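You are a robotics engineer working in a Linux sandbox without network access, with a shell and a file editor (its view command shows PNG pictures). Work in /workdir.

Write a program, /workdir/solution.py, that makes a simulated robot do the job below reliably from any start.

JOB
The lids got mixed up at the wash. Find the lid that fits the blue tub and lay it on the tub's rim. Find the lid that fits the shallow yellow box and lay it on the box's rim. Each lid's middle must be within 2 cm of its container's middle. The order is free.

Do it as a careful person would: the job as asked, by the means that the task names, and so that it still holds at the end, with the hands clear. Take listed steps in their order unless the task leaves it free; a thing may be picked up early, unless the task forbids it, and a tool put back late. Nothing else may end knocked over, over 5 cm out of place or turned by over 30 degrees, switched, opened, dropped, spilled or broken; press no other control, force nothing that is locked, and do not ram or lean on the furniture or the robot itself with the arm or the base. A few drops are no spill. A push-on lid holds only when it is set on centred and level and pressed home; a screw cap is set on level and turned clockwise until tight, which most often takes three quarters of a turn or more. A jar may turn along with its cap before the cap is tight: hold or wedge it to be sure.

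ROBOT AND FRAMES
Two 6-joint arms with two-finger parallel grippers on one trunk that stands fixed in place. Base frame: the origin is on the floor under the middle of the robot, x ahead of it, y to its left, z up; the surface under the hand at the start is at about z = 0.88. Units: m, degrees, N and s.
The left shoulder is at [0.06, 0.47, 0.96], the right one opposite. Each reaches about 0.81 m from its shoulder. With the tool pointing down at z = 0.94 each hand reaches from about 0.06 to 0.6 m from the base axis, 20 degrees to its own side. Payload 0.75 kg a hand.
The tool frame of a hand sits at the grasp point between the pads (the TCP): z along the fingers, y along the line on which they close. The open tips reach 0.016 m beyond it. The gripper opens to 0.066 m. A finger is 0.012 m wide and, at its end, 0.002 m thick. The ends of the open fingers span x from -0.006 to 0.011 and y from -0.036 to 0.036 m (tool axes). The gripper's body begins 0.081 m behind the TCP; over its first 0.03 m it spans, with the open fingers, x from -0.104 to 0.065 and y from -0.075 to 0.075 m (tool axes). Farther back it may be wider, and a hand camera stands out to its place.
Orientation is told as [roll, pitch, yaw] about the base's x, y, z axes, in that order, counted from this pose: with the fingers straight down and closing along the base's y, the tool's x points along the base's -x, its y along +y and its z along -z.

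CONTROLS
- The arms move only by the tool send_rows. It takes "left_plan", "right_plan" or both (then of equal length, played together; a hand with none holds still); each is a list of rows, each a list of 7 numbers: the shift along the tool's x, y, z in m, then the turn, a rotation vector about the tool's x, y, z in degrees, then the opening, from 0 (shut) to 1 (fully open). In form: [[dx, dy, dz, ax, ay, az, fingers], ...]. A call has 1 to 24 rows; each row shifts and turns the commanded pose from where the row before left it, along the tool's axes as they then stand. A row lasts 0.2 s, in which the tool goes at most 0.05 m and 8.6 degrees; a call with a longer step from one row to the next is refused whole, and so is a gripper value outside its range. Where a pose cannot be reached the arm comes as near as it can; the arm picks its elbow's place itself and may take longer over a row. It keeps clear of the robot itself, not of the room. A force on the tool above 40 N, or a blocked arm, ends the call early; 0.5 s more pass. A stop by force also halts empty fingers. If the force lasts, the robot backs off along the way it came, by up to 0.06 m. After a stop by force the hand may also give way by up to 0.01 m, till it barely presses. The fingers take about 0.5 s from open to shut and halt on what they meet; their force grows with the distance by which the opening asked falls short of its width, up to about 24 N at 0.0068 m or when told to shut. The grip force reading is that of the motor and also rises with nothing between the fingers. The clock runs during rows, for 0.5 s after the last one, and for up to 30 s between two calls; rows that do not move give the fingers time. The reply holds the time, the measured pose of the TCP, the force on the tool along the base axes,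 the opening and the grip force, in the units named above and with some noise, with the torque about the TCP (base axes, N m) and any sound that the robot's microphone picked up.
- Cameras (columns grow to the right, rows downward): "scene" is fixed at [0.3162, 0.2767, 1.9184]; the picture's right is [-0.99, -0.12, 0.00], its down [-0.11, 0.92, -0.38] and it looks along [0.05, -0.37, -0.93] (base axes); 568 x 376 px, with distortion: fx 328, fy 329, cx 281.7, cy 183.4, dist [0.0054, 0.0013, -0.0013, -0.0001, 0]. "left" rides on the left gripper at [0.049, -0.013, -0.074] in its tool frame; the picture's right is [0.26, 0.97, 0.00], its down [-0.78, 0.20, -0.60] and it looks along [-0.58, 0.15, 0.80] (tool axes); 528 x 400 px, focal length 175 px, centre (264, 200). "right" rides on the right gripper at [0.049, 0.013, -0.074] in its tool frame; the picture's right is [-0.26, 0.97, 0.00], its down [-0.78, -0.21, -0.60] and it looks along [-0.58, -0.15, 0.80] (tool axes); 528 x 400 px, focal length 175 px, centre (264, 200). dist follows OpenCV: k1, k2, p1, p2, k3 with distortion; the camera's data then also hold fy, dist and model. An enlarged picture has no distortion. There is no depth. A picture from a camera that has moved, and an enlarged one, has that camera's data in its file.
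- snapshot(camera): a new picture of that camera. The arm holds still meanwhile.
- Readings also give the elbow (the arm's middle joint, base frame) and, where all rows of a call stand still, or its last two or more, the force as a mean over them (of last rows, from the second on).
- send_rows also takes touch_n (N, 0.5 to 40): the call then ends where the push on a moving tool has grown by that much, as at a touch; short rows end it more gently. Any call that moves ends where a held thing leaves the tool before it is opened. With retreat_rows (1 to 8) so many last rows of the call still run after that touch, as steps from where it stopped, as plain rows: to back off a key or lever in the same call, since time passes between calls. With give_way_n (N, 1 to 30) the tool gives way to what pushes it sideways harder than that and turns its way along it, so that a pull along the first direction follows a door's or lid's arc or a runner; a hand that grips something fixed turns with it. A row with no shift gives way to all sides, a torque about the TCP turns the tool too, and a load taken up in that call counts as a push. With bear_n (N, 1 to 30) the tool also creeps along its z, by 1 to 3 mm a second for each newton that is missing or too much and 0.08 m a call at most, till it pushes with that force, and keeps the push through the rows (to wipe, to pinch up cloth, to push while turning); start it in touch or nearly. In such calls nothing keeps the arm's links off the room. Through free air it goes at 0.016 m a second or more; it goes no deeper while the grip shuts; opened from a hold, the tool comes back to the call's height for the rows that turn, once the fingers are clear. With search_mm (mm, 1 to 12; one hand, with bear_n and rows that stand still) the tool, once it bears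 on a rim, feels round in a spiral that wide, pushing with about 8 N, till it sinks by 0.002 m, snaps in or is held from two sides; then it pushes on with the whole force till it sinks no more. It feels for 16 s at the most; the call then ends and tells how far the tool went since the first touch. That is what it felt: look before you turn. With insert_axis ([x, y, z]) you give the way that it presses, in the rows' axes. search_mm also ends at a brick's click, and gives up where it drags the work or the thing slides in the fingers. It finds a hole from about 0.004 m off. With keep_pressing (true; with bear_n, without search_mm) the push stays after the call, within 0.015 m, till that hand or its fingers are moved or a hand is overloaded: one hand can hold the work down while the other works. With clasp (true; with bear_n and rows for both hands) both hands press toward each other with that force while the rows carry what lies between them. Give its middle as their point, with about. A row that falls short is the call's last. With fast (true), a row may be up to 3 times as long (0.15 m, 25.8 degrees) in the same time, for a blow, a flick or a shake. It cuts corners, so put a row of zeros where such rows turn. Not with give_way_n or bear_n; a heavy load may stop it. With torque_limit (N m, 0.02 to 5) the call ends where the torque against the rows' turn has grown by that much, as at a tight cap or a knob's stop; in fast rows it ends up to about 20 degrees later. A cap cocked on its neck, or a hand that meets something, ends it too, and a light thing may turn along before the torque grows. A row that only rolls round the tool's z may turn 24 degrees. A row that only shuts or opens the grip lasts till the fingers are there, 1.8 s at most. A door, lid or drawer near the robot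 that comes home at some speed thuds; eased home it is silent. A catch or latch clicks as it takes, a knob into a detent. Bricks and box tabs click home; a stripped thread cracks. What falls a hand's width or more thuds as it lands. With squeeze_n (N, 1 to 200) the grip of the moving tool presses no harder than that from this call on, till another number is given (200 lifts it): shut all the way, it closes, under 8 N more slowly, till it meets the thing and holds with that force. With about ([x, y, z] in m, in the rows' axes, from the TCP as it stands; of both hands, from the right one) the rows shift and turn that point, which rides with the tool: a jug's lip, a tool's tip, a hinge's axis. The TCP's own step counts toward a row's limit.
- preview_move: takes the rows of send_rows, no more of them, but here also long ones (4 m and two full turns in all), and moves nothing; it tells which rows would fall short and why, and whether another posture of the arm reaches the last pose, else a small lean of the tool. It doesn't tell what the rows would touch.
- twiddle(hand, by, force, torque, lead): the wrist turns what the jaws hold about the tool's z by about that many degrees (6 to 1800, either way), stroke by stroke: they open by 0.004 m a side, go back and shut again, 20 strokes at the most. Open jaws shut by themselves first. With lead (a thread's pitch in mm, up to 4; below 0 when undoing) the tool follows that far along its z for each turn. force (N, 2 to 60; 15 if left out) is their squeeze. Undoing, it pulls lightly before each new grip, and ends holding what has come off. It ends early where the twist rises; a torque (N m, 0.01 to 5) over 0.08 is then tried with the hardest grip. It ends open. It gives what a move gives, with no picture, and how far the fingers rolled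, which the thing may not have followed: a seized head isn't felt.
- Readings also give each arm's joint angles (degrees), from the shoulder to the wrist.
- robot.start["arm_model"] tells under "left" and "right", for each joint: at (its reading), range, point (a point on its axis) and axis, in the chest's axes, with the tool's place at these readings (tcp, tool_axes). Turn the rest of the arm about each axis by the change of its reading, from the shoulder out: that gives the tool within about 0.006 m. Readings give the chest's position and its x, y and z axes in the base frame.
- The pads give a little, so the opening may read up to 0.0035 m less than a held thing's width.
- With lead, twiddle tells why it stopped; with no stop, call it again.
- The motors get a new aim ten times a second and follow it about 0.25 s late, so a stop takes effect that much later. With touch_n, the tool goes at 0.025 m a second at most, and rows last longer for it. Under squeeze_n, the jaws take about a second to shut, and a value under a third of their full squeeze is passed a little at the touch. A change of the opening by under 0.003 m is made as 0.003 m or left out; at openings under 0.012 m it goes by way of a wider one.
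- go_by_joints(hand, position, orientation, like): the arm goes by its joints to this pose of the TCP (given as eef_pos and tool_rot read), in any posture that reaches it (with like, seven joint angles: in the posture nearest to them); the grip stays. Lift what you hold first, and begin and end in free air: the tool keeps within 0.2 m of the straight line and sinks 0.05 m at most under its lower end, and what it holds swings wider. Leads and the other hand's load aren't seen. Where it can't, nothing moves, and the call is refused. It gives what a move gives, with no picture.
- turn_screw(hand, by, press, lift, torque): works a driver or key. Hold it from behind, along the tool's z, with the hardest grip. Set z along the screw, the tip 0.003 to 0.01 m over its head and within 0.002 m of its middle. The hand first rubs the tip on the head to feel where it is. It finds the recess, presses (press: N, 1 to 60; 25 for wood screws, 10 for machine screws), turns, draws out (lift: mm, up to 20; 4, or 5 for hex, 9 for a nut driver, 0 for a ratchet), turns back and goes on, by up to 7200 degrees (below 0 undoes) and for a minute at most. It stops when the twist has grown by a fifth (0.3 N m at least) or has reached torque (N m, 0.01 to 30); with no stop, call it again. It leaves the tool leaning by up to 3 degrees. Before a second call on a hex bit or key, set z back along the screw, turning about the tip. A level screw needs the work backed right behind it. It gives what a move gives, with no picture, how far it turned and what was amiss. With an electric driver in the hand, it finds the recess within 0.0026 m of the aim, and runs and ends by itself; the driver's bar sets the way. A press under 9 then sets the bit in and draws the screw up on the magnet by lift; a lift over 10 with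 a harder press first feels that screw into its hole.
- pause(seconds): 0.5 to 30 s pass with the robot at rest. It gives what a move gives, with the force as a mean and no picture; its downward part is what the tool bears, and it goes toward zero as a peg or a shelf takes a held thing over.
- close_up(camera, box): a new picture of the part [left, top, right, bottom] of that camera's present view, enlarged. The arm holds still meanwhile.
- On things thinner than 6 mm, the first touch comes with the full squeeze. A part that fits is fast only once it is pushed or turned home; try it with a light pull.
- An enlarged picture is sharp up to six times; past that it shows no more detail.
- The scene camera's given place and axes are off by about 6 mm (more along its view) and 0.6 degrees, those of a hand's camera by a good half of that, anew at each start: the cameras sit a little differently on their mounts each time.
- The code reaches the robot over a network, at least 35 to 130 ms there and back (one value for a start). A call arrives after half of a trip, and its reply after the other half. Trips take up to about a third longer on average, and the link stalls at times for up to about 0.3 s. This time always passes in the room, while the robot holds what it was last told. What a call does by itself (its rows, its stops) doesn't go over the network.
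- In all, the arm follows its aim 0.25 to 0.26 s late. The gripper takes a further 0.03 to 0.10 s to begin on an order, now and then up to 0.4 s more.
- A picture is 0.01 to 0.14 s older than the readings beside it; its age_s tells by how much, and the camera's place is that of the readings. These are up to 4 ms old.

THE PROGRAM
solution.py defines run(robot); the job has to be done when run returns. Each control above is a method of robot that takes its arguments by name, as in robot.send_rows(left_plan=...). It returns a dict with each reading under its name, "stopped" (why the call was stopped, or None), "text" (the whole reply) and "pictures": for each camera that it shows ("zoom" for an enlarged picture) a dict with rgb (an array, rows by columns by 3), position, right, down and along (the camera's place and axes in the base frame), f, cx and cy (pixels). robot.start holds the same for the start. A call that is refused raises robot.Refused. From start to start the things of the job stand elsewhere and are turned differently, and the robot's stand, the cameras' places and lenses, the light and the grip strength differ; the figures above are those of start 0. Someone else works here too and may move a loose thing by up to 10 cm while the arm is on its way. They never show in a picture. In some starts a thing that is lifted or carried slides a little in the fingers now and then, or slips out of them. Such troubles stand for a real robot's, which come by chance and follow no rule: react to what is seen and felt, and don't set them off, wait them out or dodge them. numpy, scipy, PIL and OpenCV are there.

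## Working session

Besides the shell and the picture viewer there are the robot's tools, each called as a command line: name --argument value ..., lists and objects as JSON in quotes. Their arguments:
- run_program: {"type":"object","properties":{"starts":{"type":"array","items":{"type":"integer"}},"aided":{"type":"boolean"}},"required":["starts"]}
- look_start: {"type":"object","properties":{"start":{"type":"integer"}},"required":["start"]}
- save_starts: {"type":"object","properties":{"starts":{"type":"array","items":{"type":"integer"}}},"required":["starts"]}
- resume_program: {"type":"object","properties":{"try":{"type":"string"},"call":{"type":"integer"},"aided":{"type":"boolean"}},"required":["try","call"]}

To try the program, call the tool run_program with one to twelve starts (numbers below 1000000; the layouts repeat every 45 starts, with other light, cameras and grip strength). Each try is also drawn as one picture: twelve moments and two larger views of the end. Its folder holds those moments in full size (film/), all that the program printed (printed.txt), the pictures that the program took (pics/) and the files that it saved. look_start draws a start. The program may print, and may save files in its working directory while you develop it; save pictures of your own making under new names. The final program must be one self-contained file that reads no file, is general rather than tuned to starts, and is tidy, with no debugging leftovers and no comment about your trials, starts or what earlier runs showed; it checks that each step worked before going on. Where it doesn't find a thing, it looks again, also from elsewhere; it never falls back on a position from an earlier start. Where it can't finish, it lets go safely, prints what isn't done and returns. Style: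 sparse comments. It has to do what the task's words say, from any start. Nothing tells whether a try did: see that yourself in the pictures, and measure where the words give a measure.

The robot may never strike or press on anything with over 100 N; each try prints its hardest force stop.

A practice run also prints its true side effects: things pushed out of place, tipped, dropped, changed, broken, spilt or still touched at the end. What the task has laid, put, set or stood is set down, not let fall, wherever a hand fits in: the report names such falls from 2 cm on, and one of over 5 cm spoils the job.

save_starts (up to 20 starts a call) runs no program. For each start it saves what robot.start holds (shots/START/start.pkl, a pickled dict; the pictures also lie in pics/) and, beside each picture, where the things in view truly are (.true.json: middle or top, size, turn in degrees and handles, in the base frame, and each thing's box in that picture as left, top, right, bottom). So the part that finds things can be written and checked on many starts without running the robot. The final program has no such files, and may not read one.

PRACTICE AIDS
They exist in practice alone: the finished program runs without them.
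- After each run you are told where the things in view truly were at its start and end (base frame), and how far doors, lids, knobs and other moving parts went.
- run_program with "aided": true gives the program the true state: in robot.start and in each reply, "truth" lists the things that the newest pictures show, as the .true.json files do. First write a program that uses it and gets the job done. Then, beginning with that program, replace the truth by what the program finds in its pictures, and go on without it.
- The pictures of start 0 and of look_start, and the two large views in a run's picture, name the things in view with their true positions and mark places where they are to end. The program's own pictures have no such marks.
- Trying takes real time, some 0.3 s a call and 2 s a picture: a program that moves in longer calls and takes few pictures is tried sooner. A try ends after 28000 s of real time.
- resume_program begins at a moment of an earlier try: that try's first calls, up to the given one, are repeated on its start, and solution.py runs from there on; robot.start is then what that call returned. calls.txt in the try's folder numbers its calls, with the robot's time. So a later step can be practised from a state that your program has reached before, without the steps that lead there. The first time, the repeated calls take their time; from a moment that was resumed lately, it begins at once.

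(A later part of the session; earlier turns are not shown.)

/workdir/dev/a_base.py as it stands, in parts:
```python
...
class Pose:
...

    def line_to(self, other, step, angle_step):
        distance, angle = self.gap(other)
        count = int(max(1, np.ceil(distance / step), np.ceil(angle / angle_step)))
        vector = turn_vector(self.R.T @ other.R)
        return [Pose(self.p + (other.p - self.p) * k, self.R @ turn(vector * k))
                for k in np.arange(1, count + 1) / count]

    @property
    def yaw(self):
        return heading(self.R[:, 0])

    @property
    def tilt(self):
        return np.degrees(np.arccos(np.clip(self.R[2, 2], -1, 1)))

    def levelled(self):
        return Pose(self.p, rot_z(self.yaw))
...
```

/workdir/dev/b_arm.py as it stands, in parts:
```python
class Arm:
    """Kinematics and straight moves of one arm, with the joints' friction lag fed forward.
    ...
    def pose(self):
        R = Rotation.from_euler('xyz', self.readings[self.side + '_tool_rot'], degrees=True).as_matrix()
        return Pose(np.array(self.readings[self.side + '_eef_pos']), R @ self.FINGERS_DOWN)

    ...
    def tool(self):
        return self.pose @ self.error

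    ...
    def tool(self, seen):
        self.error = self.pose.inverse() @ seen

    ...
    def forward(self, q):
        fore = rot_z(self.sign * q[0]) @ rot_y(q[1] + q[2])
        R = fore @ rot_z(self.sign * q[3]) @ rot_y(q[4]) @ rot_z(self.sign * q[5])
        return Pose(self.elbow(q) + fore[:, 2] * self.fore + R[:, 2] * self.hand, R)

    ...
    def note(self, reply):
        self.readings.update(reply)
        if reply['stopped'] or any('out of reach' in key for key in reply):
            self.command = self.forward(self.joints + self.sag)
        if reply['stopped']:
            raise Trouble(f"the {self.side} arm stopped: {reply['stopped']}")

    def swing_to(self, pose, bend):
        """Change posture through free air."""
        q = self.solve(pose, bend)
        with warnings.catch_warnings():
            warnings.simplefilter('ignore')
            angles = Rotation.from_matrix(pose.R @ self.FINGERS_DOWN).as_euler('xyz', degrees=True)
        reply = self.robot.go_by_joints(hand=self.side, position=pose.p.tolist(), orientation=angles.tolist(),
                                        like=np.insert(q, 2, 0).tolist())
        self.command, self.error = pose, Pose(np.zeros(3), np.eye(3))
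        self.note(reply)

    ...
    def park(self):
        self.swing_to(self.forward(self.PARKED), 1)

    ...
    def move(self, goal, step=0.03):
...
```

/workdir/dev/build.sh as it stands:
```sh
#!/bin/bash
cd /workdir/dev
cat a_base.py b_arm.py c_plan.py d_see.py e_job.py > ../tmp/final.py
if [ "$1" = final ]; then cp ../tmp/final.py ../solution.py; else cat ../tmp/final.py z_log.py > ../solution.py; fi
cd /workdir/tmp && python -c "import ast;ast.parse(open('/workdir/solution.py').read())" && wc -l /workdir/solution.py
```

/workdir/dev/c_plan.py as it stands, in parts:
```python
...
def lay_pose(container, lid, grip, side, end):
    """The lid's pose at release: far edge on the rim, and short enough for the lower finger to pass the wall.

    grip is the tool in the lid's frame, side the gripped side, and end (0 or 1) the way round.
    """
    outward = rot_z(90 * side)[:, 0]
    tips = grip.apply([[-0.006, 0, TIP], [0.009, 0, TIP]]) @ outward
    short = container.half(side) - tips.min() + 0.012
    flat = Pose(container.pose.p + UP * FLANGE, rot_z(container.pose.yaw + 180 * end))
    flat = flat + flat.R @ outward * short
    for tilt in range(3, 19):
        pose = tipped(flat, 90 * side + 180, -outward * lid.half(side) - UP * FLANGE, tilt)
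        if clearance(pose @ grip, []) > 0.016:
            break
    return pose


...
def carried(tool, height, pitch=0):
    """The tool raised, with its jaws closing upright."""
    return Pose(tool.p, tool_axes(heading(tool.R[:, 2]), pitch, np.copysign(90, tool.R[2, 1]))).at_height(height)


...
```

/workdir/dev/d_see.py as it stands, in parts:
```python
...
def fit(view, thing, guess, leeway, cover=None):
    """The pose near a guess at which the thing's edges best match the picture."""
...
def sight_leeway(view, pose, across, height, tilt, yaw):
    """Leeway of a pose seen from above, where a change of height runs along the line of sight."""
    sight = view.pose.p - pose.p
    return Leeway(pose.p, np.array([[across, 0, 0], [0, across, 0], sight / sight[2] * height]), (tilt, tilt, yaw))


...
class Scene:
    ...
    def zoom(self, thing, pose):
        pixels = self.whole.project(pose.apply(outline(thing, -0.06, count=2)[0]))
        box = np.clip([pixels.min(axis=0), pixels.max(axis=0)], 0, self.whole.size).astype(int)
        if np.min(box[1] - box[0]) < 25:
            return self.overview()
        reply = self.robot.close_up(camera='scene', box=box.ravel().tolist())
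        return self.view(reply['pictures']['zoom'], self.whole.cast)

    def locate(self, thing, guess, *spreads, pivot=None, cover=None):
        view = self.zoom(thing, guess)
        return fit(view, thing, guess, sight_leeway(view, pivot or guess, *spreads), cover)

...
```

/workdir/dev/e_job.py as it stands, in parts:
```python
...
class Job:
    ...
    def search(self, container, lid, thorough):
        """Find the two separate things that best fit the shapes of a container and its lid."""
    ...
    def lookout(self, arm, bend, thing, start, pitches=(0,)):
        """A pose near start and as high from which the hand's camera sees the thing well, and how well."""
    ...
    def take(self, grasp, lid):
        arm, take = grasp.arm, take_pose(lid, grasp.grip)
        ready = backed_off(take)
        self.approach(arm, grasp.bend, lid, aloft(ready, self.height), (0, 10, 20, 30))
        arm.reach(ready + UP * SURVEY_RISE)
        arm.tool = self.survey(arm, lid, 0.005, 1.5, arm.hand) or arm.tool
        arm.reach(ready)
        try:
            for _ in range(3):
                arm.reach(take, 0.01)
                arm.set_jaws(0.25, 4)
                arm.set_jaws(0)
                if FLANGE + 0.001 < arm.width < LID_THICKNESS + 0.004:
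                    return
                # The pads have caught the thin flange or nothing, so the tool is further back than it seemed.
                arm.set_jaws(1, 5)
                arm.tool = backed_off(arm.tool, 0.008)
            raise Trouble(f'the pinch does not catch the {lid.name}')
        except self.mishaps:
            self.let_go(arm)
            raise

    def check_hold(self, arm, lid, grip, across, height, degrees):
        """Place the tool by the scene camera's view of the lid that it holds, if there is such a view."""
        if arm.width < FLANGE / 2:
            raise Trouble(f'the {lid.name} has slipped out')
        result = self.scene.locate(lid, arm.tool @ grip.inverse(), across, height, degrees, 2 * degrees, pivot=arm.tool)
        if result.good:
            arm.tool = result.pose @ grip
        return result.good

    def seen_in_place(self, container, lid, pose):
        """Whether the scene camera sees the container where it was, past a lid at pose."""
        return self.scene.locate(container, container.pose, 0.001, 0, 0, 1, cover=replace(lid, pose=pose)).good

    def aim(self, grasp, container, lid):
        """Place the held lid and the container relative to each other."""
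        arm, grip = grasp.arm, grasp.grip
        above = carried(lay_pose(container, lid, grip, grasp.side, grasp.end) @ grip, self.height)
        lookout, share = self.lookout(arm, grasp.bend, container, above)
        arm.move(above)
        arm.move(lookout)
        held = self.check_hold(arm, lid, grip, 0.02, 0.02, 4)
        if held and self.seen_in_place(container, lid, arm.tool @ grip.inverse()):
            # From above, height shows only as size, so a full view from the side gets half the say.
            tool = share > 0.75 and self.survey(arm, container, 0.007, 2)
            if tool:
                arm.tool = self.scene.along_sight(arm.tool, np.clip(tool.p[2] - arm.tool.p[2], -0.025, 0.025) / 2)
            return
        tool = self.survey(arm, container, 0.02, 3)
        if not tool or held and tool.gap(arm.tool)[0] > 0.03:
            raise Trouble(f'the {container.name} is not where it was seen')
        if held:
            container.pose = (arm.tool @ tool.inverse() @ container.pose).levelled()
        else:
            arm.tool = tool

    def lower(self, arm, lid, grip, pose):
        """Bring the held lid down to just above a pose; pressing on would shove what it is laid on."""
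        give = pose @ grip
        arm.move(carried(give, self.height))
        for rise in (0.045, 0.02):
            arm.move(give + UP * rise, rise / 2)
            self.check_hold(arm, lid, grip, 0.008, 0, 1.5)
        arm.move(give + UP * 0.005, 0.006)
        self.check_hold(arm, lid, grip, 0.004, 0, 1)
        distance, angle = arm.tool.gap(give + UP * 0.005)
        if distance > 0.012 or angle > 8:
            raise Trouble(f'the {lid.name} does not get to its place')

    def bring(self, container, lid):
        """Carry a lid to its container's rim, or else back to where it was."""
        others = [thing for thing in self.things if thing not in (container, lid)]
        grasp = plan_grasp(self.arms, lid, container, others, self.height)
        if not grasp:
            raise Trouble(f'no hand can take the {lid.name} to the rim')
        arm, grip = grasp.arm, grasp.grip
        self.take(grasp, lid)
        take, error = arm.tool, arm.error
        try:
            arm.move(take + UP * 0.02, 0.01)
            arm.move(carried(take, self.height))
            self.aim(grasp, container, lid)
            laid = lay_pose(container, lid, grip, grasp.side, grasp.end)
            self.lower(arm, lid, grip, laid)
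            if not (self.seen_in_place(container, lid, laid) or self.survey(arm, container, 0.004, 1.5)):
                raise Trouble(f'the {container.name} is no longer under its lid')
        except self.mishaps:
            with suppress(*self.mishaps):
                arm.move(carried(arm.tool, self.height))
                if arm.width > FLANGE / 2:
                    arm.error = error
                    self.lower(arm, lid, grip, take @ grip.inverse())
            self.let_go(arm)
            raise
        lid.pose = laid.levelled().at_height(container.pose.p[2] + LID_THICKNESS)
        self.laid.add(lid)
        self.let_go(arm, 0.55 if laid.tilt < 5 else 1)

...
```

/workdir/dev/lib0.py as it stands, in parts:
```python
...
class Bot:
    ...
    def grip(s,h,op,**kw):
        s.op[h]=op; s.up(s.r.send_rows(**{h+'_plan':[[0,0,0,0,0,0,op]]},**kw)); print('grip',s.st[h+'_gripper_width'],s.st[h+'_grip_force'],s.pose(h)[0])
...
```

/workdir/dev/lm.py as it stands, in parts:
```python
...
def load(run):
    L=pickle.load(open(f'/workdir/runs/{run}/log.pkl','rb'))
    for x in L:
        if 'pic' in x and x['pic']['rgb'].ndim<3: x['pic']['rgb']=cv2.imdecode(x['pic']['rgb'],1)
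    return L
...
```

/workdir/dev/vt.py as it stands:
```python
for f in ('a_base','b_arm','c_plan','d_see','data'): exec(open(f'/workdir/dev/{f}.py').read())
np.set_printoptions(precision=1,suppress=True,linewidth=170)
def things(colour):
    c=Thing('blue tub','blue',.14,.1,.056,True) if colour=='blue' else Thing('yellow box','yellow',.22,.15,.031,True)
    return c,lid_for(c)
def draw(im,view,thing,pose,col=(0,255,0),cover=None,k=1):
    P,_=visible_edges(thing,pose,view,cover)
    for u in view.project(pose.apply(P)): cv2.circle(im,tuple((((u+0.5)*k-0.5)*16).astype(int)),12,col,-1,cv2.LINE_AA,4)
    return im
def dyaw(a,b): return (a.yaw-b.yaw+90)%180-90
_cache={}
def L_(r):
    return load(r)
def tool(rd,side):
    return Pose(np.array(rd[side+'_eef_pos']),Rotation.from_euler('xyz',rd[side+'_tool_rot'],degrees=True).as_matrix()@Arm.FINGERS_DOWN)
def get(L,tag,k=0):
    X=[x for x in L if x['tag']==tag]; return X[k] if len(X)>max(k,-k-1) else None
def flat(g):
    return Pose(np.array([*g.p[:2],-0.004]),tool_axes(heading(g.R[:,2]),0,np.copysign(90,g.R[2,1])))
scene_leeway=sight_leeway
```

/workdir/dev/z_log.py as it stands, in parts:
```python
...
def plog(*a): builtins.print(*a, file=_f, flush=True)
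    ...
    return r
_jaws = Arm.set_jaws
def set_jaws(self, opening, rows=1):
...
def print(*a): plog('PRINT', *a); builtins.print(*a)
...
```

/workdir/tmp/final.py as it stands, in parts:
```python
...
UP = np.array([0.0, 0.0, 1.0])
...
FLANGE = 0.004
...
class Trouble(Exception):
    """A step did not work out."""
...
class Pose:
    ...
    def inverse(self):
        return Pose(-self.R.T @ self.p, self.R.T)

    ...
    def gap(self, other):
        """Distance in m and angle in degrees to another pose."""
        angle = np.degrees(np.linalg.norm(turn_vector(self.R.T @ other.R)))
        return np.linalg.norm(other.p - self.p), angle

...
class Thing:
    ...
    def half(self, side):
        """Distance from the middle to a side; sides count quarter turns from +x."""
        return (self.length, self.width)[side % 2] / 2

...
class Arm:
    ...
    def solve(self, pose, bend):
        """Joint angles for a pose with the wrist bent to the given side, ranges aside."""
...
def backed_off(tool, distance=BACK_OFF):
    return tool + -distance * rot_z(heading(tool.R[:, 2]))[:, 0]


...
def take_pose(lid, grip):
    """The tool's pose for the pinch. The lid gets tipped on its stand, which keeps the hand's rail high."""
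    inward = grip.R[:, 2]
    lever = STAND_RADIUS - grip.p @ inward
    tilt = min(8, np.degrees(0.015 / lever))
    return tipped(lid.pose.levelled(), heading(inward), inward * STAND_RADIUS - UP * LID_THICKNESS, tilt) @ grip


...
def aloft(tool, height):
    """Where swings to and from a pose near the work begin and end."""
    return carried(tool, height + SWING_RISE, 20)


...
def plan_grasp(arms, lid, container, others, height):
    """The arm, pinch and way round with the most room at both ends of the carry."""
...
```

View /workdir/tmp/a.png

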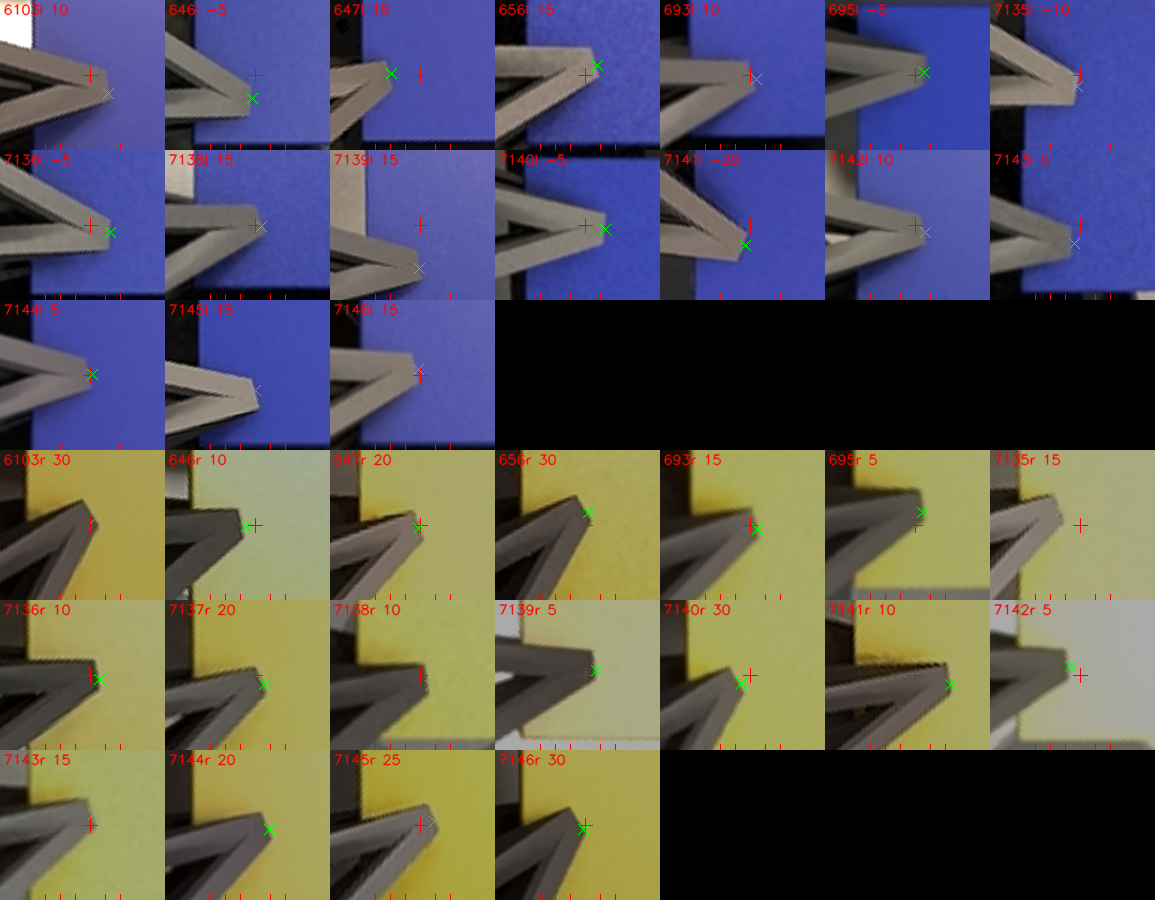

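```bash
cd /workdir; cat > dev/t13.py <<'E'
exec(open('/workdir/dev/vt.py').read()); exec(open('/workdir/dev/e_job.py').read())
L=load('017_start140')
print([(i,x['tag'].split('/')[-1][:4]) for i,x in enumerate(L)][:45])
class R:
    start=pickle.load(open('/workdir/shots/0/start.pkl','rb')); Refused=KeyError; i=0
    def snapshot(s,camera,box=None):
        s.i+=1; return {'pictures':{camera:L[s.i-1]['pic'],'zoom':L[s.i-1]['pic']}}
    close_up=snapshot
r=R(); job=Job(r); job.search(*job.pairs[0],False); job.search(*job.pairs[1],False); print(r.i)
job.pairs[0][1].pose=job.pairs[0][0].pose+UP*.004
r.i=next(i for i,x in enumerate(L) if i>r.i and 'search' in x['tag']); job.search(*job.pairs[1],False); print(r.i,L[r.i]['tag'])
c,l=job.pairs[1]; g=plan_grasp(job.arms,l,c,list(job.pairs[0]),job.height); g.arm.readings.update(L[r.i]['rd'])
P,share=job.lookout(g.arm,g.bend,l,aloft(backed_off(take_pose(l,g.grip)),job.height),(0,10,20,30))
np.set_printoptions(precision=4)
print(g.arm.side,g.bend,P.p,g.arm.solve(P,g.bend).tolist(),g.arm.joints,g.arm.limits)
E
python dev/t13.py; grep -n go_by runs/017_start140/calls.txt | tr '\n' ';'
```

```text
[(0, 'spot'), (1, 'spot'), (2, 'spot'), (3, 'spot'), (4, 'sear'), (5, 'sear'), (6, 'spot'), (7, 'spot'), (8, 'spot'), (9, 'spot'), (10, 'sear'), (11, 'sear'), (12, 'hand'), (13, 'hand'), (14, 'hand'), (15, 'hand'), (16, 'chec'), (17, 'seen'), (18, 'chec'), (19, 'chec'), (20, 'chec'), (21, 'seen'), (22, 'chec'), (23, 'miss'), (24, 'hand'), (25, 'hand'), (26, 'chec'), (27, 'chec'), (28, 'chec'), (29, 'miss'), (30, 'spot'), (31, 'spot'), (32, 'spot'), (33, 'spot'), (34, 'sear'), (35, 'sear'), (36, 'hand'), (37, 'chec'), (38, 'miss'), (39, 'spot'), (40, 'spot'), (41, 'spot'), (42, 'spot'), (43, 'hand'), (44, 'hand')]
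12
36 attempt/bring/take/approach/lookout/hand_view
right -1 [ 0.4541 -0.3658  1.1666] [33.134966182503874, 8.24297257470548, 68.00505979197169, 138.92524448640322, -102.27623390905565, -6.843243149276444] [-35.  -44.4 105.1   0.   70.3   0.1] [[-175.  175.]
 [-104.   70.]
 [   2.  178.]
 [-175.  175.]
 [-105.  126.]
 [-175.  175.]]
2:2 2.7 s go_by_joints;5:5 7.1 s go_by_joints;20:20 27.8 s go_by_joints;52:52 69.7 s go_by_joints;57:57 74.3 s go_by_joints;72:72 94.0 s go_by_joints;89:89 114.8 s go_by_joints;91:91 116.8 s go_by_joints;92:92 121.0 s go_by_joints;94:94 123.6 s go_by_joints;95:95 127.2 s go_by_joints;97:97 129.2 s go_by_joints;98:98 135.3 s go_by_joints;100:100 137.8 s go_by_joints;104:104 149.2 s go_by_joints;140:140 191.3 s go_by_joints;145:145 195.7 s go_by_joints;160:160 213.9 s go_by_joints;165:165 218.3 s go_by_joints;179:179 234.0 s go_by_joints;
```

```bash
cd /workdir; sed -n 72,89p runs/017_start140/calls.txt | tr '\n' ';'; python - <<'E'
p='/workdir/dev/b_arm.py'; s=open(p).read()
old=s[s.index('    def swing_to('):s.index('    @property\n    def parked')]
new='''    def swing(self, pose, like):
        with warnings.catch_warnings():
            warnings.simplefilter('ignore')
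            angles = Rotation.from_matrix(pose.R @ self.FINGERS_DOWN).as_euler('xyz', degrees=True)
        reply = self.robot.go_by_joints(hand=self.side, position=pose.p.tolist(), orientation=angles.tolist(),
                                        like=np.insert(like, 2, 0).tolist())
        self.command, self.error = pose, Pose(np.zeros(3), np.eye(3))
        self.note(reply)

    def swing_to(self, pose, bend):
        """Change posture through free air, in two legs if the robot finds no way in one."""
        q = self.solve(pose, bend)
        try:
            self.swing(pose, q)
        except self.robot.Refused:
            halfway = (self.joints + q) / 2
            self.swing(Pose((self.pose.p + pose.p) / 2, self.forward(halfway).R), halfway)
            self.swing(pose, q)

'''
s=s.replace(old,new); open(p,'w').write(s)
E
cat dev/a_base.py dev/b_arm.py > solution.py; python - <<'E' >> /workdir/solution.py
import pickle
st=pickle.load(open('/workdir/shots/0/start.pkl','rb'))
print('MODEL=',repr(st['arm_model']))
print('''
def run(robot):
    np.set_printoptions(precision=1,suppress=True)
    rd=dict(robot.start); rd.update(robot.pause(seconds=0.5))
    robot.start.setdefault('arm_model',MODEL); robot.start.setdefault('chest position',[0,0,0.96])
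    a=Arm(robot,'right',rd)
    q=np.array([33.134966182503874, 8.24297257470548, 68.00505979197169, 138.92524448640322, -102.27623390905565, -6.843243149276444]); P=a.forward(q)
    for k in range(2):
        try: a.swing(P,q); print('ok',a.joints); a.park()
        except robot.Refused as e: print('refused',e)
    h=(a.joints+q)/2
    a.swing(Pose((a.pose.p+P.p)/2,a.forward(h).R),h); print(h,a.joints,a.pose.p*100); a.swing(P,q); print(a.joints)
    for q2 in (Arm.PARKED,[7,17.5,55.8,-139,-101.8,13],Arm.PARKED,[-10.4,-1,96.2,-111.9,-102.5,170.2],Arm.PARKED):
        q=np.array(q2,float); P=a.forward(q); h=(a.joints+q)/2
        try: a.swing(Pose((a.pose.p+P.p)/2,a.forward(h).R),h); print(h,a.joints,a.pose.p*100); a.swing(P,q); print(a.joints)
        except robot.Refused as e: print('refused',e)
''')
E
```

```text
72 94.0 s go_by_joints;73 95.2 s send_rows;74 95.4 s close_up;75 95.7 s close_up;76 96.1 s snapshot;77 98.2 s close_up;78 99.8 s close_up;79 101.3 s close_up;80 103.0 s close_up;81 103.3 s close_up;82 104.7 s snapshot;83 105.2 s close_up;84 105.5 s close_up;85 106.0 s snapshot;86 108.1 s close_up;87 109.8 s close_up;88 111.3 s close_up;89 114.8 s go_by_joints;
```

resume_program --try "017_start140" --call 82 --aided true

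```text
start 140: the program crashed; ended at 123 s after 6 calls; force stops 0; side effects: none; picture: runs/020_start140/film.png
truly, at the start (base frame, m): blue tub lid middle [0.42, 0.17, 1.009], turned -180.0 degrees; blue tub middle [0.41, -0.062, 0.908], turned 90.0 degrees; yellow food box lid middle [0.48, -0.5, 1.009], turned 90.0 degrees; yellow food box middle [0.56, -0.27, 1.006], turned 180.0 degrees; mixing bowl middle [0.56, -0.27, 0.935], turned 90.0 degrees; sugar pot middle [0.42, 0.17, 0.942], turned 90.0 degrees; measuring cup middle [0.48, -0.5, 0.943], turned 90.0 degrees; mug middle [0.617, 0.166, 0.936], turned -85.0 degrees; top counter drawer middle [0.543, 0.399, 0.744], slid to 0.0 (shut 0.0, open 0.46)
truly, at the end (base frame, m): blue tub lid middle [0.412, -0.061, 0.936], turned -90.0 degrees; blue tub middle [0.41, -0.062, 0.908], turned 90.0 degrees; yellow food box lid middle [0.48, -0.5, 1.009], turned 90.0 degrees; yellow food box middle [0.56, -0.27, 1.006], turned 180.0 degrees; sugar pot lid middle [0.36, -0.7, 0.915], turned 90.0 degrees; measuring cup middle [0.48, -0.5, 0.943], turned 90.0 degrees
truly, parts that move: top counter drawer slides from 0 (shut) to 460 (open) mm: 0 at the start, 0 to 0 on the way, 0 at the end; calculator clear key slides from 0 (shut) to 2 (open) mm: -0 at the start, -0 to -0 on the way, -0 at the end; calculator zero key slides from 0 (shut) to 2 (open) mm: -0 at the start, -0 to -0 on the way, -0 at the end; calculator one key slides from 0 (shut) to 2 (open) mm: -0 at the start, -0 to -0 on the way, -0 at the end; calculator divide key slides from 0 (shut) to 2 (open) mm: -0 at the start, -0 to -0 on the way, -0 at the end; calculator two key slides from 0 (shut) to 2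 (open) mm: -0 at the start, -0 to -0 on the way, -0 at the end; calculator four key slides from 0 (shut) to 2 (open) mm: -0 at the start, -0 to -0 on the way, -0 at the end; calculator three key slides from 0 (shut) to 2 (open) mm: -0 at the start, -0 to -0 on the way, -0 at the end
ok [  33.     8.6   68.5  139.1 -102.3   -6.8]
ok [  33.     8.2   69.1  139.1 -101.5   -6.9]
Traceback (most recent call last):
  File "solution.py", line 308, in run
    a.swing(Pose((a.pose.p+P.p)/2,a.forward(h).R),h); print(h,a.joints,a.pose.p*100); a.swing(P,q); print(a.joints)
    ~~~~~~~^^^^^^^^^^^^^^^^^^^^^^^^^^^^^^^^^^^^^^^^^
  File "solution.py", line 230, in swing
    reply = self.robot.go_by_joints(hand=self.side, position=pose.p.tolist(), orientation=angles.tolist(),
Refused: it found no way there; nothing moved
```

```bash
cd /workdir; python - <<'E'
p='/workdir/dev/b_arm.py'; s=open(p).read()
old=s[s.index('    def swing('):s.index('    @property\n    def parked')]
new='''    def swing_to(self, pose, bend):
        """Change posture through free air. Where the robot finds no way, a pose close by will do."""
        like = np.insert(self.solve(pose, bend), 2, 0).tolist()
        with warnings.catch_warnings():
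            warnings.simplefilter('ignore')
            angles = Rotation.from_matrix(pose.R @ self.FINGERS_DOWN).as_euler('xyz', degrees=True).tolist()
        for goal in (pose + UP * rise for rise in (0, 0.003, 0.006, 0.009)):
            with suppress(self.robot.Refused):
                reply = self.robot.go_by_joints(hand=self.side, position=goal.p.tolist(), orientation=angles, like=like)
                self.command, self.error = goal, Pose(np.zeros(3), np.eye(3))
                return self.note(reply)
        raise Trouble(f'the {self.side} arm finds no way to its next pose')

'''
s=s.replace(old,new); open(p,'w').write(s)

p='/workdir/dev/c_plan.py'; s=open(p).read()
s=s.replace("short = container.half(side) - tips.min() + 0.012","short = container.half(side) - tips.min() + 0.01")
open(p,'w').write(s)

p='/workdir/dev/e_job.py'; s=open(p).read()
s=s.replace("arm.tool = backed_off(arm.tool, 0.008)","arm.tool = backed_off(arm.tool, 0.012)")
old=s[s.index('    def check_hold('):s.index('    def seen_in_place(')]
new='''    def check_hold(self, grasp, lid, across, height, degrees):
        """Place the tool and its grip by the scene camera's view of the held lid, if there is such a view."""
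        arm = grasp.arm
        if arm.width < FLANGE / 2:
            raise Trouble(f'the {lid.name} has slipped out')
        guess = arm.tool @ grasp.grip.inverse()
        view = self.scene.zoom(lid, guess)
        result = fit(view, lid, guess, sight_leeway(view, arm.tool, across, height, degrees, 2 * degrees))
        if result.good:
            grasp.grip = seen_grip(view, lid, result.pose, grasp.grip)
            arm.tool = result.pose @ grasp.grip
        return result.good

'''
s=s.replace(old,new)
s=s.replace('''        arm, grip = grasp.arm, grasp.grip
        above = carried(lay_pose(container, lid, grip, grasp.side, grasp.end) @ grip, self.height)''','''        arm = grasp.arm
        above = carried(lay_pose(container, lid, grasp.grip, grasp.side, grasp.end) @ grasp.grip, self.height)''')
s=s.replace("held = self.check_hold(arm, lid, grip, 0.02, 0.02, 4)","held = self.check_hold(grasp, lid, 0.02, 0.02, 4)")
s=s.replace("arm.tool @ grip.inverse()):\n            # From","arm.tool @ grasp.grip.inverse()):\n            # From")
old=s[s.index('    def lower('):s.index('    def bring(')]
new='''    def lower(self, grasp, lid, pose):
        """Bring the held lid down to just above a pose; pressing on would shove what it is laid on."""
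        arm = grasp.arm
        arm.move(carried(pose @ grasp.grip, self.height))
        for rise, step, across, degrees in (0.045, 0.022, 0.008, 1.5), (0.02, 0.01, 0.008, 1.5), (0.005, 0.006, 0.004, 1):
            arm.move(pose @ grasp.grip + UP * rise, step)
            self.check_hold(grasp, lid, across, 0, degrees)
        distance, angle = arm.tool.gap(pose @ grasp.grip + UP * rise)
        if distance > 0.012 or angle > 8:
            raise Trouble(f'the {lid.name} does not get to its place')

'''
s=s.replace(old,new)
s=s.replace('''        arm, grip = grasp.arm, grasp.grip
        self.take(grasp, lid)
        take, error = arm.tool, arm.error
''','''        arm = grasp.arm
        self.take(grasp, lid)
        take, error, home = arm.tool, arm.error, arm.tool @ grasp.grip.inverse()
''')
s=s.replace('''            laid = lay_pose(container, lid, grip, grasp.side, grasp.end)
            self.lower(arm, lid, grip, laid)''','''            laid = lay_pose(container, lid, grasp.grip, grasp.side, grasp.end)
            self.lower(grasp, lid, laid)''')
s=s.replace("self.lower(arm, lid, grip, take @ grip.inverse())","self.lower(grasp, lid, home)")
open(p,'w').write(s)

p='/workdir/dev/d_see.py'; s=open(p).read()
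s=s.replace('''*spreads, pivot=None, cover=None):''','''*spreads, cover=None):''').replace("sight_leeway(view, pivot or guess, *spreads)","sight_leeway(view, guess, *spreads)")
open(p,'w').write(s)

p='/workdir/dev/z_log.py'; s=open(p).read()
s=s.replace("_jaws = Arm.set_jaws","""_sg = seen_grip
def seen_grip(view, lid, pose, grip):
    g = _sg(view, lid, pose, grip); plog('     grip', 'NONE' if g is grip else ((g.p - grip.p) @ grip.R * 1000)[[2, 0]]); return g
_jaws = Arm.set_jaws""")
open(p,'w').write(s)
E
dev/build.sh
```

```text
1171 /workdir/solution.py
```

run_program --starts '[137,92,147,148,149,150,151,152]' --aided false

```text
start 137: the program ran to its end; ended at 169 s after 148 calls; force stops 0; side effects: none; picture: runs/021_start137/film.png
truly, at the start (base frame, m): blue tub lid middle [0.42, 0.27, 1.009], turned -180.0 degrees; blue tub middle [0.421, 0.087, 0.908], turned 75.0 degrees; yellow food box lid middle [0.48, -0.4, 1.009], turned 90.0 degrees; yellow food box middle [0.56, -0.17, 1.006], turned 180.0 degrees; sugar pot middle [0.42, 0.27, 0.942], turned 90.0 degrees; mixing bowl middle [0.56, -0.17, 0.935], turned 90.0 degrees; measuring cup middle [0.48, -0.4, 0.943], turned 90.0 degrees; calculator equals key middle [0.62, 0.137, 0.899], slid to -0.0 (shut 0.0, open 0.002); calculator divide key middle [0.625, 0.16, 0.899], slid to -0.0 (shut 0.0, open 0.002); calculator zero key middle [0.63, 0.184, 0.899], slid to -0.0 (shut 0.0, open 0.002); calculator plus key middle [0.643, 0.132, 0.899], slid to -0.0 (shut 0.0, open 0.002); mug middle [0.617, 0.266, 0.936], turned -85.0 degrees; calculator three key middle [0.648, 0.156, 0.899], slid to -0.0 (shut 0.0, open 0.002); calculator clear key middle [0.635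, 0.207, 0.899], slid to -0.0 (shut 0.0, open 0.002)
truly, at the end (base frame, m): blue tub lid middle [0.428, 0.083, 0.936], turned -106.0 degrees; blue tub middle [0.427, 0.085, 0.908], turned 75.0 degrees; yellow food box lid middle [0.561, -0.169, 1.022], turned -180.0 degrees; yellow food box middle [0.56, -0.17, 1.006], turned 180.0 degrees; sugar pot lid middle [0.464, -0.6, 0.915], turned 90.0 degrees; measuring cup middle [0.48, -0.4, 0.943], turned 90.0 degrees
truly, parts that move: calculator equals key slides from 0 (shut) to 2 (open) mm: -0 at the start, -0 to -0 on the way, -0 at the end; calculator divide key slides from 0 (shut) to 2 (open) mm: -0 at the start, -0 to -0 on the way, -0 at the end; calculator zero key slides from 0 (shut) to 2 (open) mm: -0 at the start, -0 to -0 on the way, -0 at the end; calculator plus key slides from 0 (shut) to 2 (open) mm: -0 at the start, -0 to -0 on the way, -0 at the end; calculator three key slides from 0 (shut) to 2 (open) mm: -0 at the start, -0 to -0 on the way, -0 at the end; calculator clear key slides from 0 (shut) to 2 (open) mm: -0 at the start, -0 to -0 on the way, -0 at the end; calculator one key slides from 0 (shut) to 2 (open) mm: -0 at the start, -0 to -0 on the way, -0 at the end; calculator two key slides from 0 (shut) to 2 (open) mm: -0 at the start, -0 to -0 on the way, -0 at the end
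blue tub: no hand can push the lid of the blue tub further

start 92: the program ran to its end; ended at 161 s after 140 calls; force stops 0; side effects: none; picture: runs/021_start92/film.png
truly, at the start (base frame, m): blue tub lid middle [0.42, 0.27, 1.009], turned -180.0 degrees; blue tub middle [0.421, 0.087, 0.908], turned 75.0 degrees; yellow food box lid middle [0.48, -0.4, 1.009], turned 90.0 degrees; yellow food box middle [0.56, -0.17, 1.006], turned -180.0 degrees; sugar pot middle [0.42, 0.27, 0.942], turned 90.0 degrees; mixing bowl middle [0.56, -0.17, 0.935], turned 90.0 degrees; measuring cup middle [0.48, -0.4, 0.943], turned 90.0 degrees; calculator equals key middle [0.62, 0.137, 0.899], slid to -0.0 (shut 0.0, open 0.002); calculator divide key middle [0.625, 0.161, 0.899], slid to -0.0 (shut 0.0, open 0.002); calculator zero key middle [0.63, 0.184, 0.899], slid to -0.0 (shut 0.0, open 0.002); mug middle [0.617, 0.267, 0.936], turned -85.0 degrees; calculator plus key middle [0.643, 0.132, 0.899], slid to -0.0 (shut 0.0, open 0.002); calculator clear key middle [0.635, 0.208, 0.899], slid to -0.0 (shut 0.0, open 0.002); calculator three key middle [0.648, 0.156, 0.899], slid to -0.0 (shut 0.0, open 0.002)
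truly, at the end (base frame, m): blue tub lid middle [0.426, 0.084, 0.936], turned -108.0 degrees; blue tub middle [0.425, 0.086, 0.908], turned 74.0 degrees; yellow food box lid middle [0.565, -0.167, 1.022], turned -180.0 degrees; yellow food box middle [0.561, -0.17, 1.006], turned 180.0 degrees; sugar pot lid middle [0.464, -0.6, 0.915], turned 90.0 degrees; measuring cup middle [0.48, -0.4, 0.943], turned 90.0 degrees
truly, parts that move: calculator equals key slides from 0 (shut) to 2 (open) mm: -0 at the start, -0 to -0 on the way, -0 at the end; calculator divide key slides from 0 (shut) to 2 (open) mm: -0 at the start, -0 to -0 on the way, -0 at the end; calculator zero key slides from 0 (shut) to 2 (open) mm: -0 at the start, -0 to -0 on the way, -0 at the end; calculator plus key slides from 0 (shut) to 2 (open) mm: -0 at the start, -0 to -0 on the way, -0 at the end; calculator clear key slides from 0 (shut) to 2 (open) mm: -0 at the start, -0 to -0 on the way, -0 at the end; calculator three key slides from 0 (shut) to 2 (open) mm: -0 at the start, -0 to -0 on the way, -0 at the end; calculator one key slides from 0 (shut) to 2 (open) mm: -0 at the start, -0 to -0 on the way, -0 at the end; calculator two key slides from 0 (shut) to 2 (open) mm: -0 at the start, -0 to -0 on the way, -0 at the end

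start 147: the program ran to its end; ended at 160 s after 145 calls; force stops 0; side effects: none; picture: runs/021_start147/film.png
truly, at the start (base frame, m): blue tub lid middle [0.42, 0.27, 1.009], turned -180.0 degrees; blue tub middle [0.419, 0.087, 0.908], turned -151.0 degrees; yellow food box lid middle [0.48, -0.4, 1.009], turned 90.0 degrees; yellow food box middle [0.56, -0.17, 1.006], turned 180.0 degrees; sugar pot middle [0.42, 0.27, 0.942], turned 90.0 degrees; mixing bowl middle [0.56, -0.17, 0.935], turned 90.0 degrees; measuring cup middle [0.48, -0.4, 0.943], turned 90.0 degrees; calculator equals key middle [0.62, 0.137, 0.899], slid to -0.0 (shut 0.0, open 0.002); calculator divide key middle [0.625, 0.16, 0.899], slid to -0.0 (shut 0.0, open 0.002); calculator plus key middle [0.643, 0.132, 0.899], slid to -0.0 (shut 0.0, open 0.002); calculator zero key middle [0.63, 0.184, 0.899], slid to -0.0 (shut 0.0, open 0.002); calculator three key middle [0.648, 0.156, 0.899], slid to -0.0 (shut 0.0, open 0.002); mug middle [0.617, 0.266, 0.936], turned -85.0 degrees
truly, at the end (base frame, m): blue tub lid middle [0.423, 0.088, 0.936], turned -150.0 degrees; blue tub middle [0.422, 0.089, 0.908], turned -151.0 degrees; yellow food box lid middle [0.561, -0.166, 1.022], turned -180.0 degrees; yellow food box middle [0.56, -0.17, 1.006], turned 180.0 degrees; sugar pot lid middle [0.42, -0.571, 0.915], turned 90.0 degrees; measuring cup middle [0.48, -0.4, 0.943], turned 90.0 degrees
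truly, parts that move: calculator equals key slides from 0 (shut) to 2 (open) mm: -0 at the start, -0 to -0 on the way, -0 at the end; calculator divide key slides from 0 (shut) to 2 (open) mm: -0 at the start, -0 to -0 on the way, -0 at the end; calculator plus key slides from 0 (shut) to 2 (open) mm: -0 at the start, -0 to -0 on the way, -0 at the end; calculator zero key slides from 0 (shut) to 2 (open) mm: -0 at the start, -0 to -0 on the way, -0 at the end; calculator three key slides from 0 (shut) to 2 (open) mm: -0 at the start, -0 to -0 on the way, -0 at the end; calculator clear key slides from 0 (shut) to 2 (open) mm: -0 at the start, -0 to -0 on the way, -0 at the end; calculator one key slides from 0 (shut) to 2 (open) mm: -0 at the start, -0 to -0 on the way, -0 at the end; calculator two key slides from 0 (shut) to 2 (open) mm: -0 at the start, -0 to -0 on the way, -0 at the end

start 148: the program ran to its end; ended at 150 s after 137 calls; force stops 0; side effects: none; picture: runs/021_start148/film.png
truly, at the start (base frame, m): blue tub lid middle [0.47, 0.17, 1.009], turned -180.0 degrees; blue tub middle [0.417, -0.031, 0.908], turned -57.0 degrees; yellow food box lid middle [0.53, -0.5, 1.009], turned 90.0 degrees; yellow food box middle [0.61, -0.27, 1.006], turned 180.0 degrees; mixing bowl middle [0.61, -0.27, 0.935], turned 90.0 degrees; sugar pot middle [0.47, 0.17, 0.942], turned 90.0 degrees; measuring cup middle [0.53, -0.5, 0.943], turned 90.0 degrees; top counter drawer middle [0.593, 0.399, 0.744], slid to 0.0 (shut 0.0, open 0.46); mug middle [0.667, 0.166, 0.936], turned -85.0 degrees
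truly, at the end (base frame, m): blue tub lid middle [0.418, -0.033, 0.936], turned 122.0 degrees; blue tub middle [0.417, -0.031, 0.908], turned -57.0 degrees; yellow food box lid middle [0.61, -0.267, 1.022], turned -179.0 degrees; yellow food box middle [0.61, -0.27, 1.006], turned 180.0 degrees; sugar pot lid middle [0.409, -0.7, 0.915], turned 90.0 degrees; measuring cup middle [0.53, -0.5, 0.943], turned 90.0 degrees
truly, parts that move: top counter drawer slides from 0 (shut) to 460 (open) mm: 0 at the start, 0 to 0 on the way, 0 at the end; calculator clear key slides from 0 (shut) to 2 (open) mm: -0 at the start, -0 to -0 on the way, -0 at the end; calculator zero key slides from 0 (shut) to 2 (open) mm: -0 at the start, -0 to -0 on the way, -0 at the end; calculator divide key slides from 0 (shut) to 2 (open) mm: -0 at the start, -0 to -0 on the way, -0 at the end; calculator equals key slides from 0 (shut) to 2 (open) mm: -0 at the start, -0 to -0 on the way, -0 at the end; calculator two key slides from 0 (shut) to 2 (open) mm: -0 at the start, -0 to -0 on the way, -0 at the end; calculator one key slides from 0 (shut) to 2 (open) mm: -0 at the start, -0 to -0 on the way, -0 at the end; calculator three key slides from 0 (shut) to 2 (open) mm: -0 at the start, -0 to -0 on the way, -0 at the end

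start 149: the program ran to its end; ended at 153 s after 140 calls; force stops 0; side effects: none; picture: runs/021_start149/film.png
truly, at the start (base frame, m): blue tub lid middle [0.42, 0.22, 1.009], turned -180.0 degrees; blue tub middle [0.348, 0.069, 0.908], turned -82.0 degrees; yellow food box lid middle [0.48, -0.45, 1.009], turned 90.0 degrees; yellow food box middle [0.56, -0.22, 1.006], turned 180.0 degrees; sugar pot middle [0.42, 0.22, 0.942], turned 90.0 degrees; mixing bowl middle [0.56, -0.22, 0.935], turned 90.0 degrees; mug middle [0.617, 0.216, 0.936], turned -85.0 degrees; top counter drawer middle [0.543, 0.449, 0.744], slid to 0.0 (shut 0.0, open 0.46)
truly, at the end (base frame, m): blue tub lid middle [0.352, 0.066, 0.936], turned 98.0 degrees; blue tub middle [0.348, 0.069, 0.908], turned -82.0 degrees; yellow food box lid middle [0.558, -0.218, 1.022], turned -179.0 degrees; yellow food box middle [0.56, -0.22, 1.006], turned -180.0 degrees; sugar pot lid middle [0.42, -0.599, 0.915], turned 90.0 degrees; measuring cup middle [0.48, -0.45, 0.943], turned 90.0 degrees
truly, parts that move: top counter drawer slides from 0 (shut) to 460 (open) mm: 0 at the start, 0 to 0 on the way, 0 at the end; calculator clear key slides from 0 (shut) to 2 (open) mm: -0 at the start, -0 to -0 on the way, -0 at the end; calculator zero key slides from 0 (shut) to 2 (open) mm: -0 at the start, -0 to -0 on the way, -0 at the end; calculator divide key slides from 0 (shut) to 2 (open) mm: -0 at the start, -0 to -0 on the way, -0 at the end; calculator equals key slides from 0 (shut) to 2 (open) mm: -0 at the start, -0 to -0 on the way, -0 at the end; calculator two key slides from 0 (shut) to 2 (open) mm: -0 at the start, -0 to -0 on the way,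 -0 at the end; calculator one key slides from 0 (shut) to 2 (open) mm: -0 at the start, -0 to -0 on the way, -0 at the end; calculator three key slides from 0 (shut) to 2 (open) mm: -0 at the start, -0 to -0 on the way, -0 at the end

start 150: the program ran to its end; ended at 168 s after 146 calls; force stops 0; side effects: none; picture: runs/021_start150/film.png
truly, at the start (base frame, m): blue tub lid middle [0.42, 0.27, 1.009], turned -180.0 degrees; blue tub middle [0.393, 0.026, 0.908], turned -161.0 degrees; yellow food box lid middle [0.48, -0.4, 1.009], turned 90.0 degrees; yellow food box middle [0.56, -0.17, 1.006], turned 180.0 degrees; sugar pot middle [0.42, 0.27, 0.942], turned 90.0 degrees; mixing bowl middle [0.56, -0.17, 0.935], turned 90.0 degrees; measuring cup middle [0.48, -0.4, 0.943], turned 90.0 degrees; calculator equals key middle [0.62, 0.137, 0.899], slid to -0.0 (shut 0.0, open 0.002); calculator divide key middle [0.625, 0.16, 0.899], slid to -0.0 (shut 0.0, open 0.002); calculator zero key middle [0.63, 0.184, 0.899], slid to -0.0 (shut 0.0, open 0.002); calculator plus key middle [0.643, 0.132, 0.899], slid to -0.0 (shut 0.0, open 0.002); mug middle [0.617, 0.266, 0.936], turned -85.0 degrees; calculator three key middle [0.648, 0.156, 0.899], slid to -0.0 (shut 0.0, open 0.002); calculator clear key middle [0.635, 0.207, 0.899], slid to -0.0 (shut 0.0, open 0.002)
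truly, at the end (base frame, m): blue tub lid middle [0.394, 0.026, 0.936], turned -160.0 degrees; blue tub middle [0.393, 0.026, 0.908], turned -161.0 degrees; yellow food box lid middle [0.561, -0.17, 1.022], turned -179.0 degrees; yellow food box middle [0.56, -0.17, 1.006], turned 180.0 degrees; sugar pot lid middle [0.385, -0.6, 0.915], turned 90.0 degrees; measuring cup middle [0.48, -0.4, 0.943], turned 90.0 degrees
truly, parts that move: calculator equals key slides from 0 (shut) to 2 (open) mm: -0 at the start, -0 to -0 on the way, -0 at the end; calculator divide key slides from 0 (shut) to 2 (open) mm: -0 at the start, -0 to -0 on the way, -0 at the end; calculator zero key slides from 0 (shut) to 2 (open) mm: -0 at the start, -0 to -0 on the way, -0 at the end; calculator plus key slides from 0 (shut) to 2 (open) mm: -0 at the start, -0 to -0 on the way, -0 at the end; calculator three key slides from 0 (shut) to 2 (open) mm: -0 at the start, -0 to -0 on the way, -0 at the end; calculator clear key slides from 0 (shut) to 2 (open) mm: -0 at the start, -0 to -0 on the way, -0 at the end; calculator one key slides from 0 (shut) to 2 (open) mm: -0 at the start, -0 to -0 on the way, -0 at the end; calculator two key slides from 0 (shut) to 2 (open) mm: -0 at the start, -0 to -0 on the way, -0 at the end

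start 151: the program ran to its end; ended at 151 s after 137 calls; force stops 0; side effects: none; picture: runs/021_start151/film.png
truly, at the start (base frame, m): blue tub lid middle [0.42, 0.27, 1.009], turned -180.0 degrees; blue tub middle [0.365, 0.019, 0.908], turned -5.0 degrees; yellow food box lid middle [0.48, -0.4, 1.009], turned 90.0 degrees; yellow food box middle [0.56, -0.17, 1.006], turned 180.0 degrees; sugar pot middle [0.42, 0.27, 0.942], turned 90.0 degrees; measuring cup middle [0.48, -0.4, 0.943], turned 90.0 degrees; mixing bowl middle [0.56, -0.17, 0.935], turned 90.0 degrees; calculator equals key middle [0.62, 0.137, 0.899], slid to -0.0 (shut 0.0, open 0.002); calculator divide key middle [0.625, 0.16, 0.899], slid to -0.0 (shut 0.0, open 0.002); calculator zero key middle [0.63, 0.184, 0.899], slid to -0.0 (shut 0.0, open 0.002); calculator plus key middle [0.643, 0.132, 0.899], slid to -0.0 (shut 0.0, open 0.002); mug middle [0.617, 0.266, 0.936], turned -85.0 degrees; calculator three key middle [0.648, 0.156, 0.899], slid to -0.0 (shut 0.0, open 0.002); calculator clear key middle [0.635, 0.207, 0.899], slid to -0.0 (shut 0.0, open 0.002)
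truly, at the end (base frame, m): blue tub lid middle [0.369, 0.019, 0.936], turned 175.0 degrees; blue tub middle [0.367, 0.019, 0.908], turned -5.0 degrees; yellow food box lid middle [0.56, -0.169, 1.022], turned -180.0 degrees; yellow food box middle [0.56, -0.17, 1.006], turned -180.0 degrees; sugar pot lid middle [0.39, -0.6, 0.915], turned 90.0 degrees; measuring cup middle [0.48, -0.4, 0.943], turned 90.0 degrees
truly, parts that move: calculator equals key slides from 0 (shut) to 2 (open) mm: -0 at the start, -0 to -0 on the way, -0 at the end; calculator divide key slides from 0 (shut) to 2 (open) mm: -0 at the start, -0 to -0 on the way, -0 at the end; calculator zero key slides from 0 (shut) to 2 (open) mm: -0 at the start, -0 to -0 on the way, -0 at the end; calculator plus key slides from 0 (shut) to 2 (open) mm: -0 at the start, -0 to -0 on the way, -0 at the end; calculator three key slides from 0 (shut) to 2 (open) mm: -0 at the start, -0 to -0 on the way, -0 at the end; calculator clear key slides from 0 (shut) to 2 (open) mm: -0 at the start, -0 to -0 on the way, -0 at the end; calculator one key slides from 0 (shut) to 2 (open) mm: -0 at the start, -0 to -0 on the way, -0 at the end; calculator two key slides from 0 (shut) to 2 (open) mm: -0 at the start, -0 to -0 on the way, -0 at the end

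start 152: the program ran to its end; ended at 143 s after 138 calls; force stops 0; side effects: none; picture: runs/021_start152/film.png
truly, at the start (base frame, m): blue tub lid middle [0.42, 0.22, 1.009], turned -180.0 degrees; blue tub middle [0.442, 0.059, 0.908], turned -164.0 degrees; yellow food box lid middle [0.48, -0.45, 1.009], turned 90.0 degrees; yellow food box middle [0.56, -0.22, 1.006], turned -180.0 degrees; sugar pot middle [0.42, 0.22, 0.942], turned 90.0 degrees; mixing bowl middle [0.56, -0.22, 0.935], turned 90.0 degrees; mug middle [0.617, 0.217, 0.936], turned -85.0 degrees; top counter drawer middle [0.543, 0.449, 0.744], slid to 0.0 (shut 0.0, open 0.46)
truly, at the end (base frame, m): blue tub lid middle [0.443, 0.058, 0.936], turned -165.0 degrees; blue tub middle [0.442, 0.059, 0.908], turned -164.0 degrees; yellow food box lid middle [0.56, -0.218, 1.022], turned -180.0 degrees; yellow food box middle [0.56, -0.22, 1.006], turned -180.0 degrees; sugar pot lid middle [0.472, -0.65, 0.915], turned 90.0 degrees; measuring cup middle [0.48, -0.45, 0.943], turned 90.0 degrees
truly, parts that move: top counter drawer slides from 0 (shut) to 460 (open) mm: 0 at the start, 0 to 0 on the way, 0 at the end; calculator clear key slides from 0 (shut) to 2 (open) mm: -0 at the start, -0 to -0 on the way, -0 at the end; calculator zero key slides from 0 (shut) to 2 (open) mm: -0 at the start, -0 to -0 on the way, -0 at the end; calculator divide key slides from 0 (shut) to 2 (open) mm: -0 at the start, -0 to -0 on the way, -0 at the end; calculator equals key slides from 0 (shut) to 2 (open) mm: -0 at the start, -0 to -0 on the way, -0 at the end; calculator one key slides from 0 (shut) to 2 (open) mm: -0 at the start, -0 to -0 on the way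, -0 at the end; calculator two key slides from 0 (shut) to 2 (open) mm: -0 at the start, -0 to -0 on the way, -0 at the end; calculator three key slides from 0 (shut) to 2 (open) mm: -0 at the start, -0 to -0 on the way, -0 at the end
```

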